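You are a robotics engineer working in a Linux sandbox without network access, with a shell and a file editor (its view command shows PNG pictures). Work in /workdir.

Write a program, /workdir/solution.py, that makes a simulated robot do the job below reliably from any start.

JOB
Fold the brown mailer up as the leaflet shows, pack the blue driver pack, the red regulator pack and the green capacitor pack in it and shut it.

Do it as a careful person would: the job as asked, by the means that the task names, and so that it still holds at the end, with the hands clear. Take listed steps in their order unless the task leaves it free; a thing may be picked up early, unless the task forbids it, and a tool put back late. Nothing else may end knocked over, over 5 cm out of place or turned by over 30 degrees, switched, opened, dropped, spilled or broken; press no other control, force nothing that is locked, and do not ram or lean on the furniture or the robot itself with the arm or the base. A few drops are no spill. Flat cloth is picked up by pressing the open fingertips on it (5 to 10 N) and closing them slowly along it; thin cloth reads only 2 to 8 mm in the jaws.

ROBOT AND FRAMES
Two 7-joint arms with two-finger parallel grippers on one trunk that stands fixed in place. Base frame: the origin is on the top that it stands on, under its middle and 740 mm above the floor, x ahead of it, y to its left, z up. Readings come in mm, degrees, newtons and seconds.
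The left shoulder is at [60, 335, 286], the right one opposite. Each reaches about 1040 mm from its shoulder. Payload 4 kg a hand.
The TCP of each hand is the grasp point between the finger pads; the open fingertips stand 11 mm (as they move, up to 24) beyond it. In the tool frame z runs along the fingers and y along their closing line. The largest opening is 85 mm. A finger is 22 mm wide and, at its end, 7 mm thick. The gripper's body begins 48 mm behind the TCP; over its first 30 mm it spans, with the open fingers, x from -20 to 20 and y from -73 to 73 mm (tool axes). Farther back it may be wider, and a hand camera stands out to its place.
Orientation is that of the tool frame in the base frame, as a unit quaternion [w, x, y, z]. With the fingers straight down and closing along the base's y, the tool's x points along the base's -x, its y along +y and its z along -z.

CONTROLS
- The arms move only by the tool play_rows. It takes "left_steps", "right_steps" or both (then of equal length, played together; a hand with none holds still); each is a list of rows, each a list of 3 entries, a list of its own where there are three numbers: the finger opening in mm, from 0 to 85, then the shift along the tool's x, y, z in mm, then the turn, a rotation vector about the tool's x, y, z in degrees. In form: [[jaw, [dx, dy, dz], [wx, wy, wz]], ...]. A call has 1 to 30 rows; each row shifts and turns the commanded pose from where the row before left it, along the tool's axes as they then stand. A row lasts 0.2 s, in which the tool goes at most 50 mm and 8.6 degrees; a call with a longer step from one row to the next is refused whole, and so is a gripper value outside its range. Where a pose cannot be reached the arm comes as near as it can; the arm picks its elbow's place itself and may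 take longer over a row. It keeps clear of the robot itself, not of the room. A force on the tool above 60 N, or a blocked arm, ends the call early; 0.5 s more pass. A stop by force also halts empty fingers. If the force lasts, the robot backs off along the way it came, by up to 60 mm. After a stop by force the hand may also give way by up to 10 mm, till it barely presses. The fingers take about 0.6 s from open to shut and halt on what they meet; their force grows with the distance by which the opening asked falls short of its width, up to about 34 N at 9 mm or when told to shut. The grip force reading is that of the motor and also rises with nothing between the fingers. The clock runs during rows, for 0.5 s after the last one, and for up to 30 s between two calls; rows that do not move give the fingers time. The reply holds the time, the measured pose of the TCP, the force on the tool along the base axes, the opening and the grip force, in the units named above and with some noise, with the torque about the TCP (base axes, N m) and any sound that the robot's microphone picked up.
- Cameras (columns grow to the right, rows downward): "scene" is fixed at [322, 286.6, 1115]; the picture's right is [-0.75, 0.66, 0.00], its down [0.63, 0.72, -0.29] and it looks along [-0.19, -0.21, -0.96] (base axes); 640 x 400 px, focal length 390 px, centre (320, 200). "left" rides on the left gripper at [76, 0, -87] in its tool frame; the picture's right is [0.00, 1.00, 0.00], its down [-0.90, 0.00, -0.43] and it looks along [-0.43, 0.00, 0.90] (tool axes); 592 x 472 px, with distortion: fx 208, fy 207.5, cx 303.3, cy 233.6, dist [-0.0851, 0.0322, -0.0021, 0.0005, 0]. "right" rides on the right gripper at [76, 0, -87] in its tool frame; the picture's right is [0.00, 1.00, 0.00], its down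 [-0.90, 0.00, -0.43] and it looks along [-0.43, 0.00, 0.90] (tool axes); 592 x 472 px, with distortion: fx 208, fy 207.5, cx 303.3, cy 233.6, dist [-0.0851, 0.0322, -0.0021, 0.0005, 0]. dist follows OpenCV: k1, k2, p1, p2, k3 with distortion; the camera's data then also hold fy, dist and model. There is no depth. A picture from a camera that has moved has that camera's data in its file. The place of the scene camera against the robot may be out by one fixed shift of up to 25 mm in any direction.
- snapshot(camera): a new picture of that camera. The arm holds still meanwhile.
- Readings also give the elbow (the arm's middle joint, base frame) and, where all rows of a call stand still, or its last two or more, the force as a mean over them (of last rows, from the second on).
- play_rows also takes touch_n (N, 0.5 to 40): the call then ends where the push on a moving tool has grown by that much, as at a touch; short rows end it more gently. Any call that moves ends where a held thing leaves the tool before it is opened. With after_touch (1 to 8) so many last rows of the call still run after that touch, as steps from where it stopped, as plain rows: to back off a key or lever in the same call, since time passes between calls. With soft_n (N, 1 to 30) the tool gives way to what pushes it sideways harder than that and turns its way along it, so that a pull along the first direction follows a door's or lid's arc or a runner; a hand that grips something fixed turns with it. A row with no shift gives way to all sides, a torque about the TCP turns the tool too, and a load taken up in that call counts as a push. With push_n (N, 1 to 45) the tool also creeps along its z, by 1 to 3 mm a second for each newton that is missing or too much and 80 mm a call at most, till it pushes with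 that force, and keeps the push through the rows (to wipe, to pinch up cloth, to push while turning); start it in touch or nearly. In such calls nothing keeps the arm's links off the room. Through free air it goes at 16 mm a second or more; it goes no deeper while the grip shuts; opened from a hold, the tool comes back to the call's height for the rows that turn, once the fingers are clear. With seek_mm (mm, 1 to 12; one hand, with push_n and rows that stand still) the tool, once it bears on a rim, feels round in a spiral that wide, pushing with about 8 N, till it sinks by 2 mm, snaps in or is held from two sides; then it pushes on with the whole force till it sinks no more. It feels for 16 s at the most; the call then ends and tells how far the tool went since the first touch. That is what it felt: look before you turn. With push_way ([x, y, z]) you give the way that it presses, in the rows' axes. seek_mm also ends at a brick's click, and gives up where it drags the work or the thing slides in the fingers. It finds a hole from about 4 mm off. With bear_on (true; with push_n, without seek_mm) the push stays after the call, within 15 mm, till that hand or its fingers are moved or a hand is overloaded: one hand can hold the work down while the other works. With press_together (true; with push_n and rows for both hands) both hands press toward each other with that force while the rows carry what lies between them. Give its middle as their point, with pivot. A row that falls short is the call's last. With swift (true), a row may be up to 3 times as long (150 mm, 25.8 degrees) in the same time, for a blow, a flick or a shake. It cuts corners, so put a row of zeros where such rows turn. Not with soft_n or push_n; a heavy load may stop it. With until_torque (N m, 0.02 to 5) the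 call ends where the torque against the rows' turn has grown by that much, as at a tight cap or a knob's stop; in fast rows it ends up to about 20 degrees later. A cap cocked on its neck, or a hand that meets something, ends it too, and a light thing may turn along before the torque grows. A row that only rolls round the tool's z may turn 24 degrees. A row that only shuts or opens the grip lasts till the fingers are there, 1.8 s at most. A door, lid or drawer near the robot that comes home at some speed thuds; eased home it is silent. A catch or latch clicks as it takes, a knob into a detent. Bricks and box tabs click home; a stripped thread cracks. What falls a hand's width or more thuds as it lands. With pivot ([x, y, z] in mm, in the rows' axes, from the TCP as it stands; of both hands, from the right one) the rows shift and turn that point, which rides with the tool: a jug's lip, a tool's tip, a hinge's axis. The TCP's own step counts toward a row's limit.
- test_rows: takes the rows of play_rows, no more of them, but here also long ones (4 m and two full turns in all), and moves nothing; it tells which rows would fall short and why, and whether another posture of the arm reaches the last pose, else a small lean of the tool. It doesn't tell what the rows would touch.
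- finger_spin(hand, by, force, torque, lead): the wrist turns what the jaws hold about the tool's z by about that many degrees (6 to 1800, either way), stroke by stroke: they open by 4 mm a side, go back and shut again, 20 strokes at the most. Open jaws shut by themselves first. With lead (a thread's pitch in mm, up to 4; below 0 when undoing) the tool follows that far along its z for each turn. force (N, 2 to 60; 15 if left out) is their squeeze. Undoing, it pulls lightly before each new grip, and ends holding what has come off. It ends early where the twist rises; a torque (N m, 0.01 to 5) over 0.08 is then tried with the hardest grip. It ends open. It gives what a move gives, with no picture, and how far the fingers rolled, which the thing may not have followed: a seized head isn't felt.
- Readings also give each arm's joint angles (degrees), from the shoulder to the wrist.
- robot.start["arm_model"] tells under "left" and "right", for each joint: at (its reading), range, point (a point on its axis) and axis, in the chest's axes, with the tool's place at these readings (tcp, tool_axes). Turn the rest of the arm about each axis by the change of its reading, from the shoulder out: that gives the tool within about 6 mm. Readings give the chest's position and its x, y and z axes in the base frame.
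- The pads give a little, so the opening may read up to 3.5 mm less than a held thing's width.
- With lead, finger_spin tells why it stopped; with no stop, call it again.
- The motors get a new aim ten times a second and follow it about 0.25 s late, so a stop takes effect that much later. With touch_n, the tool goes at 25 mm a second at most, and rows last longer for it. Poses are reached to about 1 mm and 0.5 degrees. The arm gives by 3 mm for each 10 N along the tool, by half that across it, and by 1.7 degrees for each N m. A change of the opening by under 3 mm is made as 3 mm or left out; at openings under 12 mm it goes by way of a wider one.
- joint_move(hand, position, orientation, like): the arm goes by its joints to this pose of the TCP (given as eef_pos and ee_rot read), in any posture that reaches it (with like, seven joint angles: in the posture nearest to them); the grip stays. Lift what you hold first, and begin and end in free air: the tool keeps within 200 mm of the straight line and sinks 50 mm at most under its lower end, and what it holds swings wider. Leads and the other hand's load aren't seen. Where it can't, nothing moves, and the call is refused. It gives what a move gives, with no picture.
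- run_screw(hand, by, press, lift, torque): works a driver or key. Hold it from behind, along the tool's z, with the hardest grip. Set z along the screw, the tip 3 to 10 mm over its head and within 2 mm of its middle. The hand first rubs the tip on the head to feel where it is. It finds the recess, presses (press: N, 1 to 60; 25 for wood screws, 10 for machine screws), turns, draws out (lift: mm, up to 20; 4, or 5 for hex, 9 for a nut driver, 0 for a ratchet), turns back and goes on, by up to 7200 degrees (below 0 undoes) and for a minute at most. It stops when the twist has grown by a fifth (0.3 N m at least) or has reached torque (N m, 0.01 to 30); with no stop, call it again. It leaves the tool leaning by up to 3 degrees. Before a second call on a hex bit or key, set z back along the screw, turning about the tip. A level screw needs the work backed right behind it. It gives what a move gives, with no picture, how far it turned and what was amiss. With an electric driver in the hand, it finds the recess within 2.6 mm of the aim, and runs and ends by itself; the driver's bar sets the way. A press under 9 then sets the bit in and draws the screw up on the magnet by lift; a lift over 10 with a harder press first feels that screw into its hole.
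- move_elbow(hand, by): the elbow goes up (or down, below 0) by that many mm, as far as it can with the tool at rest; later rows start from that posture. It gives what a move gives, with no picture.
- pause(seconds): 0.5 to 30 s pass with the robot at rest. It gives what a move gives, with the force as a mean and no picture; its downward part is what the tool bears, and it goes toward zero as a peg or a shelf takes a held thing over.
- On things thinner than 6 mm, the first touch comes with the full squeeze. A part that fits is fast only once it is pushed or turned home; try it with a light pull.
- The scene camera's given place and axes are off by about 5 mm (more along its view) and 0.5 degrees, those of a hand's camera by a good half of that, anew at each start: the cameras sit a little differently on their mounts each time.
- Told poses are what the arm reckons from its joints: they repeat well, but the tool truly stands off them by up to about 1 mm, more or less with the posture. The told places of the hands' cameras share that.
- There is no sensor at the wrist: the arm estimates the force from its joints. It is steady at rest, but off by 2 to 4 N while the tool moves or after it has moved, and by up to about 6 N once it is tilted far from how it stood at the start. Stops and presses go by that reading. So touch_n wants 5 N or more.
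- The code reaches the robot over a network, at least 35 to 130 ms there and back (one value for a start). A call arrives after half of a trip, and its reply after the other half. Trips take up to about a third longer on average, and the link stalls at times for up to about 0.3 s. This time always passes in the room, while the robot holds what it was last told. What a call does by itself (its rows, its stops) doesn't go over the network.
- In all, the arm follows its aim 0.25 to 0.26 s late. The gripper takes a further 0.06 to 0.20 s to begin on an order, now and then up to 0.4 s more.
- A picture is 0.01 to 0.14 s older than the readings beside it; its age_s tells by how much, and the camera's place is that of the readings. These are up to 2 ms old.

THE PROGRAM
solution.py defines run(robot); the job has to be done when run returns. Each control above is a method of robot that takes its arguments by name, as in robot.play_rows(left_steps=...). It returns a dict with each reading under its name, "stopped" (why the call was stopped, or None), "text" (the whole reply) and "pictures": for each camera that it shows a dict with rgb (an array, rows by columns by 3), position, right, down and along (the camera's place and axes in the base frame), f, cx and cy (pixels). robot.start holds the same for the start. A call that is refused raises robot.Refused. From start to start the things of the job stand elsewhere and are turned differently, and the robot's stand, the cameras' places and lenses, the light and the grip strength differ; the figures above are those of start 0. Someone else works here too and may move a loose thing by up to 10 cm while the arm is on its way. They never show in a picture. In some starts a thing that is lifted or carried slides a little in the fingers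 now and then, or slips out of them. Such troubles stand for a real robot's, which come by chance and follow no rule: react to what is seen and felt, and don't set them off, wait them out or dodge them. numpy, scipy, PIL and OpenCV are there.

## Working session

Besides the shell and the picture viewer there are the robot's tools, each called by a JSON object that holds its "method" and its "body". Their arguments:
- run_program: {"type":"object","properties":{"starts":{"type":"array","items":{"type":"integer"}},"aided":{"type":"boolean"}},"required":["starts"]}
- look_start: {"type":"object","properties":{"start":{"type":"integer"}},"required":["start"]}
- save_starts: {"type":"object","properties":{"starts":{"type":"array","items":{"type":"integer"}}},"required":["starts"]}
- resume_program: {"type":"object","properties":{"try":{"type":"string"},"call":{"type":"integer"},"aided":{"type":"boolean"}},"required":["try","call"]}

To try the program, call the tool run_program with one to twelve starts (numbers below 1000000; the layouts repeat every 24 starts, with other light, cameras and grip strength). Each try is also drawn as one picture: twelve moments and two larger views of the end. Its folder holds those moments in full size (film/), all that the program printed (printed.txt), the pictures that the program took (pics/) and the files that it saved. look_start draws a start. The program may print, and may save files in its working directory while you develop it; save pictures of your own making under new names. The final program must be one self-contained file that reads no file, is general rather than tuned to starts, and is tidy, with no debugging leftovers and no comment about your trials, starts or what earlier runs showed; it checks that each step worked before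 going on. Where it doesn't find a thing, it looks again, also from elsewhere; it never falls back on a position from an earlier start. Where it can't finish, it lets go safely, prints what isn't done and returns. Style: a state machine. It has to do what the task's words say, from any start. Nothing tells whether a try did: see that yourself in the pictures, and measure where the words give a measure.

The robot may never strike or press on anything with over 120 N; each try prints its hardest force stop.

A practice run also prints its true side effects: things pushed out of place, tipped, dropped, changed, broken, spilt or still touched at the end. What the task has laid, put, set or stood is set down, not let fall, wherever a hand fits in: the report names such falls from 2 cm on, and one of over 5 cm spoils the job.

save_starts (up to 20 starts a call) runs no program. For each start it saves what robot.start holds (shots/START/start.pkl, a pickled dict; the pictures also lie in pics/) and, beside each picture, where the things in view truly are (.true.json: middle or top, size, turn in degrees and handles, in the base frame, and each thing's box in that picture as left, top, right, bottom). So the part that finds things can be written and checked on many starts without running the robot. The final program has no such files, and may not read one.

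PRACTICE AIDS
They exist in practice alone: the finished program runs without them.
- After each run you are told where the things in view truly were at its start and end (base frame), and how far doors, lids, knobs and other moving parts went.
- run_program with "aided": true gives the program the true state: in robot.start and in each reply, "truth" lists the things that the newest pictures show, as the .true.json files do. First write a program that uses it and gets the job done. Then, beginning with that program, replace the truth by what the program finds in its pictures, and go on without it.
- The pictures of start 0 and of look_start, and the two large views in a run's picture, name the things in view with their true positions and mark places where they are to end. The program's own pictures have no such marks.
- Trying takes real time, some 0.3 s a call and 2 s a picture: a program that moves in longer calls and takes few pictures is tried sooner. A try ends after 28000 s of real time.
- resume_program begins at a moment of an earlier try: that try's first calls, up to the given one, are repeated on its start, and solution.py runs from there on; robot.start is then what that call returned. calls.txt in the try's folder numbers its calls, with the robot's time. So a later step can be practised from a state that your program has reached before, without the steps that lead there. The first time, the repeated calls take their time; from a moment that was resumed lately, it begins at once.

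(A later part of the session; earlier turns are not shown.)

```bash
cd /workdir; cat runs/074*/log.txt runs/075*/log.txt | cut -c1-200
```

```text
resume /workdir/runs/072_start246/state_0087.2.pkl 87.1
 87.1 == recover  |214,-44,2 y60 t0| 
   far elbow 89 play_rows left [-131.  403.  654.] sw 7
   far elbow 90 play_rows left [-131.  403.  654.] sw 7
   refused joint_move it found no way there; nothing moved
   refused joint_move it found no way there; nothing moved
   refused joint_move it found no way there; nothing moved
   far elbow 107 joint_move left [-128.  206.  641.] sw -30
   stopped 117: stopped in row 21 (left hand): the force on the tool changed by as much as was asked; the commanded pose now lies on the row's line, as far along as t
   elbow 122 left by 131 sw -61>-26 [241. 130. 610.] tcp 0.2
   inspect 2 views 0s (-0.1 -0.4 -0.5) sup0.99/472 
148.2 == make_room  |214,-44,2 y60 t0| 
   far elbow 167 joint_move left [-127.  206.  642.] sw -30
   far elbow 172 play_rows left [274. -21. 376.] sw -63
   far elbow 175 play_rows left [280. -23. 352.] sw -64
   far elbow 177 play_rows left [281. -21. 357.] sw -63
   pick 177 red left awk 55 w 75.0 (-2.0 -0.2 -1.0) > (+1.1 -0.6 -0.7) w74.8
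   elbow 180 left by 142 sw -64>-24 [288. 131. 579.] tcp 0.3
   far elbow 184 play_rows left [-131.  402.  654.] sw 7
   refused joint_move it found no way there; nothing moved
   refused joint_move it found no way there; nothing moved
   refused joint_move it found no way there; nothing moved
   far elbow 209 play_rows left [423. 127. 351.] sw -61
   elbow 214 left by 103 sw -60>-28 [395. 224. 517.] tcp 0.2
217.0 == make_room  |214,-44,2 y60 t0| 
217.0 == end front_wall  |214,-44,2 y60 t0| 
mem 158 MB cpu 1
resume /workdir/runs/072_start249/state_0075.3.pkl 71.7
start [ 24.  49. 109.] [24.3, 48.8, 109.1] F [-1.  0. -1.] [  75.   19.   -2.  133.   -2.   14. -129.] w 0.0
near [24. 48. 37.] [23.8, 47.8, 36.4] F [-1.  0.  1.] [  74.   32.   -2.  137.   -4.   -4. -127.] w 0.0
row [24. 48. 34.] [23.7, 47.9, 32.8] F [ 1. -0.  1.] [  74.   33.   -2.  137.   -4.   -5. -127.] w 0.0
row [24. 48. 31.] [23.3, 47.1, 29.9] F [-1.  0.  0.] [  74.   33.   -3.  137.   -4.   -5. -127.] w 0.0
row [24. 48. 28.] [23.5, 47.3, 28.2] F [-2. -0.  3.] [  74.   34.   -3.  137.   -4.   -6. -127.] w 0.0
row [24. 48. 25.] [23.5, 47.3, 27.7] F [-1.  1. 11.] [  74.   34.   -2.  137.   -4.   -6. -127.] w 0.0
row [24. 48. 22.] [23.5, 47.2, 27.5] F [-0.  2. 16.] [  75.   34.   -2.  137.   -4.   -6. -127.] w 0.0
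row [24. 48. 19.] [23.5, 47.2, 27.4] F [ 1.  4. 24.] [  75.   34.   -2.  137.   -4.   -6. -127.] w 0.0
row [24. 48. 16.] [23.4, 47.3, 27.3] F [ 2.  5. 32.] [  75.   34.   -2.  137.   -4.   -6. -127.] w 0.0
row [24. 46. 16.] [23.5, 47.0, 27.3] F [ 2. 10. 32.] [  75.   34.   -2.  137.   -4.   -6. -127.] w 0.0
row [24. 43. 16.] [23.4, 46.8, 27.3] F [ 2. 12. 34.] [  74.   34.   -3.  136.   -4.   -5. -127.] w 0.0
   stopped 82: stopped in row 1 (left hand): the force on the tool passed its limit at 60 N (the readings are from after the stop); the commanded pose is now the mea
row [24. 46. 28.] [23.8, 46.4, 28.2] F [-1. -1.  3.] [  74.   34.   -3.  136.   -4.   -4. -126.] w 0.0
```

```bash
cd /workdir && ls dev && wc -l dev/[a-z]_*.py && cat dev/g_plan.py
```

```text
__pycache__
a_geom.py
b_kin.py
build.py
c_model.py
clear.py
d_bot.py
e_vision.py
ed.py
f_ops.py
g_plan.py
go.sh
h_job.py
i_steps.py
lg.sh
lib0.py
lint.py
maps.py
maps2.py
mock.py
offclear.py
offplan.py
post.py
py
rooms.py
run.py
sheet.py
starts.pkl
steps.sh
sum.sh
tcol.py
tinspect.py
toutline.py
troom.py
tsingle.py
tstance.py
tsurvey.py
vis0.py
vlib.py
x.py
   157 dev/a_geom.py
   113 dev/b_kin.py
    88 dev/c_model.py
   115 dev/d_bot.py
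   310 dev/e_vision.py
   366 dev/f_ops.py
   346 dev/g_plan.py
   511 dev/h_job.py
   226 dev/i_steps.py
  2232 total


# ---------------------------------------------------------------- choosing where and how to do a step

REGRIP_COST, PACK_COST = 300.0, 600.0
LEAST_SLACK, EASY_SLACK = 6.0, 18.0
SITE_STEP, SITE_TURN = 20.0, 7.5
UPPER_BALLS = 11


class Room:
    """What is known of the table: where it bears, how high things stand on it, and how far ahead the hands may go."""

    CELL, CORNER, SHAPE = 5.0, vec(-300, -1100), (220, 440)
    LEVEL, CLUTTER_HEIGHT, BEHIND = 15, 300, -200.0

    def __init__(self, top, heights, far):
        self.support = self.CELL * (ndimage.distance_transform_edt(top) - ndimage.distance_transform_edt(~top))
        free = heights <= np.arange(0, 1.5 * self.CLUTTER_HEIGHT, self.LEVEL)[:, None, None]
        self.clear = np.int16(ndimage.distance_transform_edt(free, (self.LEVEL, self.CELL, self.CELL)))
        self.far, self.ends = float(far), (self.cells()[top, 1].min(), self.cells()[top, 1].max())

    @classmethod
    def mapped(cls, views, figures):
        """The table as the views show it. Whatever is not table, floor, robot or one of the figures is clutter,
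        which reaches up to where some view sees the table past it."""
        cells = cls.cells()
        table, floor = (mean_seen(seen_as(kind, views, cells), 0) for kind in ("table", "floor"))
        bare = ndimage.binary_opening(table > 0.3, iterations=4)
        top = cv2.fillConvexPoly(np.zeros(cls.SHAPE, np.uint8), cv2.convexHull(np.argwhere(bare)[:, ::-1]), 1) > 0
        spared = post_gap(cells) < 40
        for figure in figures:
            spared |= cKDTree(figure.points[:, :2]).query(cells[..., :2])[0] < (65 if figure.body is MAILER else 25)
        clutter = ndimage.binary_opening(~spared & ~(np.where(top, table, floor) > 0.3), np.ones((13, 13)))
        heights, rim = np.zeros(cls.SHAPE), clutter & ndimage.binary_dilation(bare, iterations=30)
        for z in range(0, cls.CLUTTER_HEIGHT, cls.LEVEL):
            solid = clutter.copy()
            solid[rim] = z == 0 or ~(seen_as("table", views, cells[rim] + z * EZ) > 0.8).any(0)
            heights[ndimage.binary_closing(solid, iterations=2) & clutter] = z + cls.LEVEL
        edge = cells[top, 0].max()
        walled = clutter[np.abs(cells[..., 0] - edge - 100) < cls.CELL].mean() > 0.7
        return cls(top, heights, edge if walled else edge + 330)

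    @classmethod
    def cells(cls):
        return np.dstack([cls.CORNER + cls.CELL * np.stack(np.indices(cls.SHAPE), -1), np.zeros(cls.SHAPE)])

    @classmethod
    def index(cls, points):
        i, j = (np.clip((points[..., k] - float(cls.CORNER[k])) / cls.CELL + 0.5, 0, cls.SHAPE[k] - 1).astype(np.int32)
                for k in (0, 1))
        return i * cls.SHAPE[1] + j

    def inside(self, points):
        """How far inside the table's edge these points are."""
        return self.support.take(self.index(points))

    def clutter_gap(self, points, radii=0.0):
        level = np.clip(points[..., 2] / self.LEVEL - 0.5, 0, len(self.clear) - 1).astype(np.int32)
        ends = np.minimum(self.far - points[..., 0], points[..., 0] - self.BEHIND)
        return np.minimum(self.clear.take(self.index(points) + level * self.support.size), ends) - radii


def spots(centre, reach, step):
    """Points on the table's level, so far apart and within `reach` of the centre."""
    stride = round(step / Room.CELL)
    cells = Room.cells()[::stride, ::stride].reshape(-1, 3)
    return cells[(np.linalg.norm(cells - centre, axis=1) < reach) & (np.abs(cells[:, 0] - 250) < 400)]


def post_gap(points, radii=0.0, own=None):
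    """Distance to the robot's mast and to the columns of its arms; the points' own arm counts up to its shoulder."""
    x, y, z = np.moveaxis(points, -1, 0)
    apart = np.hypot(x, y) - 25 - np.float32(25) * (z - radii < 120)
    for hand in HANDS:
        column = np.hypot(x - 60, y - 330 * SIDE[hand]) - 52
        apart = np.minimum(apart, np.maximum(column, z - 345) if hand == own else column)
    return apart - radii


def pack_gap(name, place, points, radii=0.0):
    outside = np.maximum(np.abs(place.from_base(points) - PACKS[name][2] / 2 * EZ) - PACKS[name] / 2, 0)
    return np.sqrt(dot(outside, outside)) - radii


class Sites:
    """Many places of the mailer at once, as rows of x, y and turn."""

    def __init__(self, rows):
        self.rows = np.atleast_2d(np.asarray(rows, float))
        self.origins = np.float32(self.rows * (1, 1, 0))
        c, s = cos(self.rows[:, 2]), sin(self.rows[:, 2])
        self.axes = np.float32([[c, -s, 0 * c], [s, c, 0 * c], [0 * c, 0 * c, 0 * c + 1]]).transpose(2, 0, 1)

    @classmethod
    def at(cls, place):
        return cls([place.x, place.y, place.yaw])

    def points(self, points):
        return np.float32(points) @ self.axes.transpose(0, 2, 1) + self.origins[:, None]


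class Reach:
    """One hand's path at each of some sites: its slack, the joint angles, and the room that the arm takes.
    `leeway` gives up that much of the usual margin."""

    def __init__(self, arm, room, path, sites, leeway=0.0):
        at, axes = sampled(path)
        at, axes = sites.points(at), sites.axes[:, None] @ np.float32(axes)
        self.slack, self.joints, elbow, wrist = arm.follow(at, axes)
        self.slack, self.lowest = self.slack + leeway, int(at[0, :, 2].argmin())
        for pose in arm.refused:
            self.slack[(np.linalg.norm(at[:, self.lowest] - pose.at, axis=1) < 45)
                       & ((axes[:, self.lowest] * pose.axes).sum((1, 2)) > 1 + 2 * cos(12))] = -1
        rows = np.flatnonzero(self.slack >= LEAST_SLACK)
        balls = arm.balls(at[rows], axes[rows], elbow[rows], wrist[rows])
        free = np.minimum(room.clutter_gap(balls, ARM_BALLS).min((1, 2)),
                          post_gap(balls[:, :, 4:], ARM_BALLS[4:], arm.hand).min((1, 2)))
        self.slack[rows] = np.minimum(self.slack[rows], free / 2 + leeway)
        self.balls = np.zeros((len(at), *balls.shape[1:]), np.float32)
        self.balls[rows] = balls

    def gap_to(self, other, rows):
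        """Between either arm and all of the other, which is at its lowest; the ways themselves keep
        the two grippers apart."""
        mine, theirs = self.balls[rows], other.balls[rows, other.lowest][:, None]
        upper, lower = slice(UPPER_BALLS), slice(UPPER_BALLS, None)
        return np.minimum(gap(mine[..., upper, :], ARM_BALLS[upper], theirs, ARM_BALLS),
                          gap(mine[..., lower, :], ARM_BALLS[lower], theirs[..., upper, :], ARM_BALLS[upper])).min(1)


class Take:
    """A grasp of a loose pack by one hand, with a map of the distance to the room that the hand needs for it."""

    def __init__(self, grasp, hand, reach):
        self.grasp, self.hand = grasp, hand
        self.cost = 3 * grasp.awkwardness + 25 * max(EASY_SLACK - reach.slack[0], 0)
        self.balls = reach.balls[0, reach.lowest]

    def room_left(self, points):
        """Least distance from the hand, on its way straight down, to each set of the mailer's points."""
        balls = np.column_stack([self.balls, np.sqrt(55 ** 2 - ARM_BALLS ** 2)])
        swept = np.vstack([balls + vec(0, 0, rise, 0) for rise in np.arange(0, points[..., 2].max() + 15, 15)])
        apart, _ = cKDTree(swept).query(np.concatenate([points, 0 * points[..., :1]], -1), distance_upper_bound=80)
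        return apart.min(-1) - 55


class Plan:
    """The way, the hand that does the work, the drags (grip, places) before it, and the packs in the way."""

    def __init__(self, way, worker, drags, blocking):
        self.way, self.worker, self.drags, self.blocking = way, worker, drags, blocking


class Planner:
    def __init__(self, arms, room, place, angles, packs):
        self.arms, self.room, self.place, self.angles = arms, room, place, angles
        self.here = Sites.at(place)
        cells = Room.cells()
        self.posts = post_gap(cells)
        self.packs = {name: pack_gap(name, at, cells) for name, at in packs.items()}
        self.points = footprint([angles])
        margins, apart = self.margins(self.here, self.points)
        self.allowed = np.minimum(margins - 3, 0)
        self.nearest = {name: min(18, apart[name][0] - 3) for name in apart}

    def overhang(self, sites):
        """By how much a corner of the mailer's bottom juts further over the table's edge than is comfortable."""
        corners = sites.points([(x, y, 0) for x in (-HALF_LENGTH, HALF_LENGTH) for y in (-HALF_WIDTH, HALF_WIDTH)])
        return np.maximum(-20 - self.room.inside(corners).min(1), 0)

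    def margins(self, sites, points):
        """How well the mailer lies on the table and clears what stands there, and its distance to each pack."""
        placed = sites.points(points)
        cells = Room.index(placed)
        return (np.column_stack([30 - self.overhang(sites), self.room.inside(sites.points([(0, 0, 0), BACK_CREASE])) - 30,
                                 np.minimum(self.room.clear.take(cells), self.room.far - placed[..., 0]).min(1) - 15,
                                 self.posts.take(cells[:, points[:, 2] > 6]).min(1, initial=99) - 10]),
                {name: apart.take(cells[:, points[:, 2] < 35]).min(1) for name, apart in self.packs.items()})

    def choices(self, sites, ways, points):
        """For each way and working hand: the cost of doing it at each site, and the packs that it would touch."""
        margins, apart = self.margins(sites, points)
        stands = np.flatnonzero((margins >= self.allowed).all(1))
        if len(stands) == 0:
            return
        count, sites, reaches = len(margins), Sites(sites.rows[stands]), {}

        def reach(hand, path):
            key = (hand, id(path[0]), len(path))
            if key not in reaches:
                reaches[key] = Reach(self.arms[hand], self.room, from_above(path), sites)
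            return reaches[key]

        for way, worker in [(way, worker) for way in ways for worker in ([way.take.hand] if way.take else HANDS)]:
            work = reach(worker, way.work)
            borne = self.room.inside(sites.points([(x, y, 0) for x, y in [(0, 0), *way.feet]])).min(1) > 20
            slack = np.where(borne, work.slack, -1)
            rows = np.flatnonzero(slack >= LEAST_SLACK)
            if way.take and len(rows):
                rows = rows[way.take.room_left(sites.points(points[points[:, 2] > 8])[rows]) > 13]
            for hold in way.holds:
                if len(rows):
                    held = reach(OTHER[worker], hold)
                    rows = rows[held.slack[rows] >= LEAST_SLACK]
                    slack[rows] = np.minimum.reduce([slack[rows], held.slack[rows], work.gap_to(held, rows) / 2])
                    rows = rows[slack[rows] >= LEAST_SLACK]
            if len(rows):
                balls, radii = work.balls[rows, :, 8:], ARM_BALLS[8:]
                cells, over = Room.index(balls), np.maximum(balls[..., 2] - 22, 0)
                hits = {name: apart[name] < self.nearest[name] for name in self.packs}
                for name, field in self.packs.items():
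                    hits[name][stands[rows]] |= (np.hypot(field.take(cells), over) - radii).min((1, 2)) < 8
                cost = np.full(count, np.inf)
                strain = np.maximum(EASY_SLACK - slack[rows], 0) + self.overhang(sites)[rows]
                cost[stands[rows]] = (way.take.cost if way.take else 0) + 25 * strain
                yield way, worker, cost + PACK_COST * sum(hits.values()), hits

    def grid(self):
        """The sites that the mailer could be slid to, with their numbers on a lattice through its place."""
        x, y = (start + SITE_STEP * np.arange(np.floor((min(low, start) - start) / SITE_STEP),
                                              np.ceil((max(high, start) - start) / SITE_STEP) + 1)
                for start, low, high in ((self.place.x, 130, 450), (self.place.y, -300, 300)))
        rows = np.stack(np.meshgrid(x, y, self.place.yaw + np.arange(0, 360, SITE_TURN), indexing="ij"), -1)
        near = self.room.inside(rows) > min(25, self.room.inside(self.place.origin) - 1)
        margins, apart = self.margins(Sites(rows[near]), self.points)
        near[near] = stands = (margins >= self.allowed).all(1)
        numbers = np.full(near.shape, -1)
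        numbers[near] = np.arange(near.sum())
        return Sites(rows[near]), numbers, {name: apart[name][stands] < self.nearest[name] for name in apart}

    def gripping(self, grip, sites):
        """The slack of a grip at each site, and the angles of the joints from the elbow on."""
        reaches = [Reach(self.arms[hand], self.room, [way_up(path[0])[-1], path[-1]], sites) for hand, path in grip.items()]
        slack = np.min([reach.slack for reach in reaches], 0)
        if len(reaches) == 2:
            rows = np.flatnonzero(slack >= LEAST_SLACK)
            slack[rows] = np.minimum(slack[rows], reaches[0].gap_to(reaches[1], rows) / 2)
        return slack, np.hstack([reach.joints[:, -1, 3:] for reach in reaches])

    def grips(self, packed):
        """The ways to hold the mailer for sliding it."""
        if self.angles["lid"] > 15:
            return []
        if self.angles["front"] < 60:
            cages = [dict(zip(HANDS, cage)) for cage in CAGES]
            return [cage for cage in cages if self.gripping(cage, self.here)[0][0] >= LEAST_SLACK][:10]
        return [{hand: path} for path in (SHALLOW_PINCHES if packed else DEEP_PINCHES).values() for hand in HANDS]

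    def routes(self, sites, numbers, touched, grips):
        """Least cost of getting to each site with each grip (the last layer: with none), and the way back."""
        count, start = len(sites.rows), int(np.abs(sites.rows - self.here.rows).sum(1).argmin())
        pairs = np.vstack([np.column_stack([a.ravel(), b.ravel()]) for a, b in
                           ((numbers[:-1], numbers[1:]), (numbers[:, :-1], numbers[:, 1:]), (numbers, np.roll(numbers, 1, 2)))])
        pairs = pairs[(pairs >= 0).all(1)]
        pairs = np.vstack([pairs, pairs[:, ::-1]])
        hits, overhang = sum(touched.values()) + np.zeros(count), self.overhang(sites)
        weights = SITE_STEP + 2 * overhang[pairs[:, 1]] + PACK_COST * np.maximum(hits[pairs[:, 1]] - hits[pairs[:, 0]], 0)
        free, edges, usable = len(grips) * count, [], []
        for layer, grip in enumerate(grips):
            slack, joints = self.gripping(grip, sites)
            able = slack >= LEAST_SLACK
            kept = able[pairs].all(1) & (np.abs(joints[pairs[:, 0]] - joints[pairs[:, 1]]).max(1) < 40)
            strain = np.maximum(EASY_SLACK - slack[pairs[kept, 1]], 0)
            nodes = np.flatnonzero(able)
            edges += [np.column_stack([pairs[kept] + layer * count, weights[kept] + strain]),
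                      np.column_stack([nodes + free, nodes + layer * count, REGRIP_COST + 10 * overhang[nodes]]),
                      np.column_stack([nodes + layer * count, nodes + free, np.ones(len(nodes))])]
            usable.append(able)
        edges = np.vstack(edges)
        graph = sparse.csr_matrix((edges[:, 2], edges[:, :2].T.astype(int)), shape=(free + count,) * 2)
        cost, before = dijkstra(graph, indices=start + free, return_predecessors=True)
        return cost.reshape(-1, count), before, usable

    def plan(self, ways, shapes, grips):
        """The cheapest way to do a step, here or wherever the mailer can be slid to."""
        points = footprint([{**self.angles, **shape} for shape in shapes])

        def layer_of(way, worker):
            grip = {OTHER[worker]: way.holds[0]} if way.holds else None
            return next((i for i, g in enumerate(grips) if same_grip(g, grip)), len(grips))

        best = (np.inf, None)
        for way, worker, cost, hits in self.choices(self.here, ways, points):
            if cost[0] < best[0]:
                best = (cost[0], Plan(way, worker, [], [n for n in hits if hits[n][0]]))
        if best[0] < 200 or not grips:
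            return best[1]
        sites, numbers, touched = self.grid()
        reached, before, usable = self.routes(sites, numbers, touched, grips)
        order = np.argsort(reached[-1])
        order = order[np.isfinite(reached[-1][order])]
        best = (np.inf,)
        for batch in np.array_split(order, len(order) // 800 + 1):
            if len(batch) == 0 or reached[-1][batch[0]] > best[0]:
                break
            for way, worker, cost, hits in self.choices(Sites(sites.rows[batch]), ways, points):
                layer = layer_of(way, worker)
                total = cost + reached[layer][batch] + REGRIP_COST * bool(way.holds and layer == len(grips))
                i = int(total.argmin())
                if total[i] < best[0]:
                    best = (total[i], way, worker, layer * len(sites.rows) + batch[i], [n for n in hits if hits[n][i]])
        if best[0] == np.inf:
            return None
        _, way, worker, node, blocking = best
        trail = []
        while node >= 0:
            trail.insert(0, divmod(node, len(sites.rows)))
            node = before[node]
        blocking = [name for name, hit in touched.items() if any(hit[site] for _, site in trail)] + blocking
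        clear = ~np.any([self.overhang(sites) > 0, *touched.values()], 0)
        drags = []
        for layer, run in groupby(trail, key=lambda step: step[0]):
            rows = sites.rows[[site for _, site in run]]
            if len(rows) > 1:
                drags.append((grips[layer], straightened(rows, sites.rows[usable[layer] & clear])))
        return Plan(way, worker, drags, blocking)


def footprint(shapes):
    """The points that the mailer takes up in all these shapes, thinned out."""
    points = np.vstack([mailer_points(shape) for shape in shapes])
    cells = np.column_stack([np.rint(points[:, :2] / 8), np.digitize(points[:, 2], (6, 35))])
    return points[np.unique(cells, axis=0, return_index=True)[1]]


def same_grip(a, b):
    return bool(a and b) and a.keys() == b.keys() and all(a[hand] is b[hand] for hand in a)


def lattice(rows, start):
    steps = np.rint((rows - start) / vec(SITE_STEP, SITE_STEP, SITE_TURN)).astype(int)
    return {(i, j, k % round(360 / SITE_TURN)) for i, j, k in steps}


def straightened(rows, allowed):
    """A lattice route cut short wherever a straight slide stays on allowed sites, as closely spaced places."""
    rows = np.column_stack([rows[:, :2], np.unwrap(rows[:, 2], period=360)])
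    allowed, places, i = lattice(allowed, rows[0]), [], 0
    while i < len(rows) - 1:
        j = next(j for j in range(len(rows) - 1, i, -1)
                 if j == i + 1 or lattice(np.linspace(rows[i], rows[j], 3 * (j - i)), rows[0]) <= allowed)
        length = np.linalg.norm(rows[j, :2] - rows[i, :2]) / 16 + abs(rows[j, 2] - rows[i, 2]) / 6
        places += [Place(*row) for row in np.linspace(rows[i], rows[j], int(length) + 2)[1:]]
        i = j
    return places
```

```bash
cd /workdir && cat dev/b_kin.py
```

```text
# ---------------------------------------------------------------- arm model

SWIVELS = np.float32([0, -15, 15, -30, 30])
HAND_BALLS = np.float32([(0, 0, -250, 48), (0, 0, -200, 48), (0, 0, -155, 46), (-12, 0, -105, 46), (65, 0, -160, 42),
                         (72, 0, -105, 34), (0, 40, -65, 30), (0, -40, -65, 30), (0, 0, -30, 28), (0, 0, 8, 15)])
ARM_BALLS = np.float32([*[55] * 4, *[50] * 4, *HAND_BALLS[:, 3]])


def bearing(y, x):
    return np.degrees(np.arctan2(y, x))


def unwound(angles, period):
    """Angles along the last axis with their jumps by whole periods taken out."""
    jumps = np.rint(np.diff(angles, prepend=angles[..., :1]) / period)
    return angles - period * np.cumsum(jumps, -1)


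class Arm:
    """Shoulder-elbow-wrist model of one arm, for choosing among ways to do a step."""

    def __init__(self, hand, start):
        model = start["arm_model"][hand]
        points = np.array(model["point"]) + np.array(start["chest position"])
        tcp = np.array(model["tcp"]) + np.array(start["chest position"])
        self.hand, self.refused = hand, []
        self.shoulder = np.float32([points[0][0], points[0][1], points[1][2]])
        self.upper, self.fore, self.tool = (float(np.linalg.norm(b - a)) for a, b in
                                            ((points[1], points[3]), (points[3], points[5]), (points[5], tcp)))
        self.limits = [float(high) for _, high in model["range"]]
        self.mirror = -float(np.sign(model["axis"][0][2]))
        x, y, _ = np.array(model["tool_axes"]) @ (points[5] - points[3])
        self.roll_zero = 90.0 * round((model["at"][6] * self.mirror - bearing(y, -x)) / 90.0 + 2 * (model["at"][5] < 0))

    def follow(self, at, axes):
        """For m paths of n poses each: the least slack to the joints' limits (degrees) with the best
        swivel of the elbow, and the joint angles, elbows and wrists along the way."""
        at, axes = np.float32(at), np.float32(axes)
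        wrist = at - self.tool * axes[..., 2]
        reach = np.sqrt(dot(wrist - self.shoulder, wrist - self.shoulder))
        along = (wrist - self.shoulder) / reach[..., None]
        left = np.stack([-along[..., 1], along[..., 0], 0 * reach], -1) / np.hypot(along[..., :1], along[..., 1:2])
        up = np.cross(along, left)
        first, second = (np.arccos(np.clip((a ** 2 + reach ** 2 - b ** 2) / (2 * a * reach), -1, 1))
                         for a, b in ((self.upper, self.fore), (self.fore, self.upper)))
        bend, c, s = np.degrees(first + second), np.cos(second), np.sin(second)
        rise, sway = cos(SWIVELS)[:, None, None], sin(SWIVELS)[:, None, None]
        x, y, z = ([dot(axes[..., i], way) for way in (along, up, left)] for i in range(3))
        fore_x, fore_y, fore_z = (c * t[0] - s * (rise * t[1] + sway * t[2]) for t in (x, y, z))
        plain = bearing(rise * z[2] - sway * z[1], -c * (rise * z[1] + sway * z[2]) - s * z[0])
        roll = unwound(plain, 180)
        roll -= 180 * np.sign(roll[..., :1]) * (np.abs(roll[..., :1]) > 125)
        flips = np.rint((roll - plain) / 180)
        pitch = np.degrees(np.arccos(np.clip(fore_z, -1, 1)))
        spin = unwound(wrap(bearing(fore_y, -fore_x) + self.roll_zero + 180 * flips), 360)
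        slack = np.minimum.reduce([self.limits[4] - np.abs(roll), self.limits[5] - pitch, self.limits[6] - np.abs(spin),
                                   75 - np.abs(np.diff(roll, prepend=roll[..., :1]))]).min(2)
        slack = np.minimum(slack, np.minimum(2 * (self.limits[3] - bend), bend - 10).min(1)) - np.abs(SWIVELS)[:, None] / 4
        best = np.minimum(slack, 25).argmax(0)
        pick = best, np.arange(len(at))
        out = rise[best] * up + sway[best] * left
        upper = np.cos(first)[..., None] * along + np.sin(first)[..., None] * out
        joints = np.stack([*self.shoulder_joints(upper, np.cross(out, along)), bend, self.mirror * roll[pick],
                           pitch[pick] * (1 - 2 * (flips[pick] % 2)), self.mirror * spin[pick]], -1)
        return slack[pick], joints, self.shoulder + self.upper * upper, wrist

    def shoulder_joints(self, upper, hinge):
        """The first three joint angles, from the directions of the upper arm and of the elbow's axis."""
        across = upper[..., 0] * hinge[..., 1] - upper[..., 1] * hinge[..., 0]
        sign = np.where(across < 0, -1, 1)
        return (-self.mirror * bearing(sign * upper[..., 1], sign * upper[..., 0]),
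                sign * np.degrees(np.arccos(np.clip(upper[..., 2], -1, 1))),
                self.mirror * bearing(sign * hinge[..., 2], sign * across))

    def sag(self, pose, elbow):
        """How far the elbow has sunk below the swivels that are planned with."""
        along = unit(pose.at - self.tool * pose.axes[:, 2] - self.shoulder)
        out = np.cross(along, np.cross(elbow - self.shoulder, along))
        return float(np.linalg.norm(out) * np.hypot(*along[:2]) * cos(25) - out[2])

    def balls(self, at, axes, elbow, wrist):
        """Centres of the balls (radii in ARM_BALLS) that cover the arm and its hand."""
        upper = [self.shoulder + share * (elbow - self.shoulder) for share in (0.4, 0.6, 0.8, 1.0)]
        fore = [elbow + share * (wrist - elbow) for share in (0.25, 0.5, 0.75, 1.0)]
        hand = at[..., None, :] + HAND_BALLS[:, :3] @ np.swapaxes(axes, -1, -2)
        return np.concatenate([np.stack(upper + fore, -2), hand], -2, dtype=np.float32)


def postures(joints):
    """This posture, its twin with the shoulder turned half round, and one with the elbow straight up;
    first the one that leaves the shoulder most room on the way down."""
    first, second, third = joints[:3]
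    twin, level = [wrap(first + 180), -second, wrap(third + 180)], [first - third, second, 0]
    order = [twin, level, joints[:3]] if second < 0 and abs(third) > 40 else [joints[:3], level, twin]
    return [np.concatenate([shoulder, joints[3:]]) for shoulder in order]


def sampled(path):
    """Places and axes along a path, at fairly even steps and at its lowest and most leaning."""
    poses, dense = path[:1], spread(path[0], [p.moved() for p in path[1:]], 110.0, 20.0)
    marked = [min(dense, key=lambda p: p.at[2]), max(dense, key=lambda p: p.axes[2, 2]), dense[-1]]
    for pose in dense:
        if pose in marked or np.linalg.norm(pose.at - poses[-1].at) / 40 + angle_between(pose, poses[-1]) / 12 > 1:
            poses.append(pose)
    return np.array([p.at for p in poses]), np.array([p.axes for p in poses])


def gap(centres, radii, other_centres, other_radii):
    """Least distance between two sets of balls, over the last two axes of each."""
    apart = np.sqrt(sum((centres[..., :, None, i] - other_centres[..., None, :, i]) ** 2 for i in range(3)))
    return (apart - radii[:, None] - other_radii).min((-1, -2))
```

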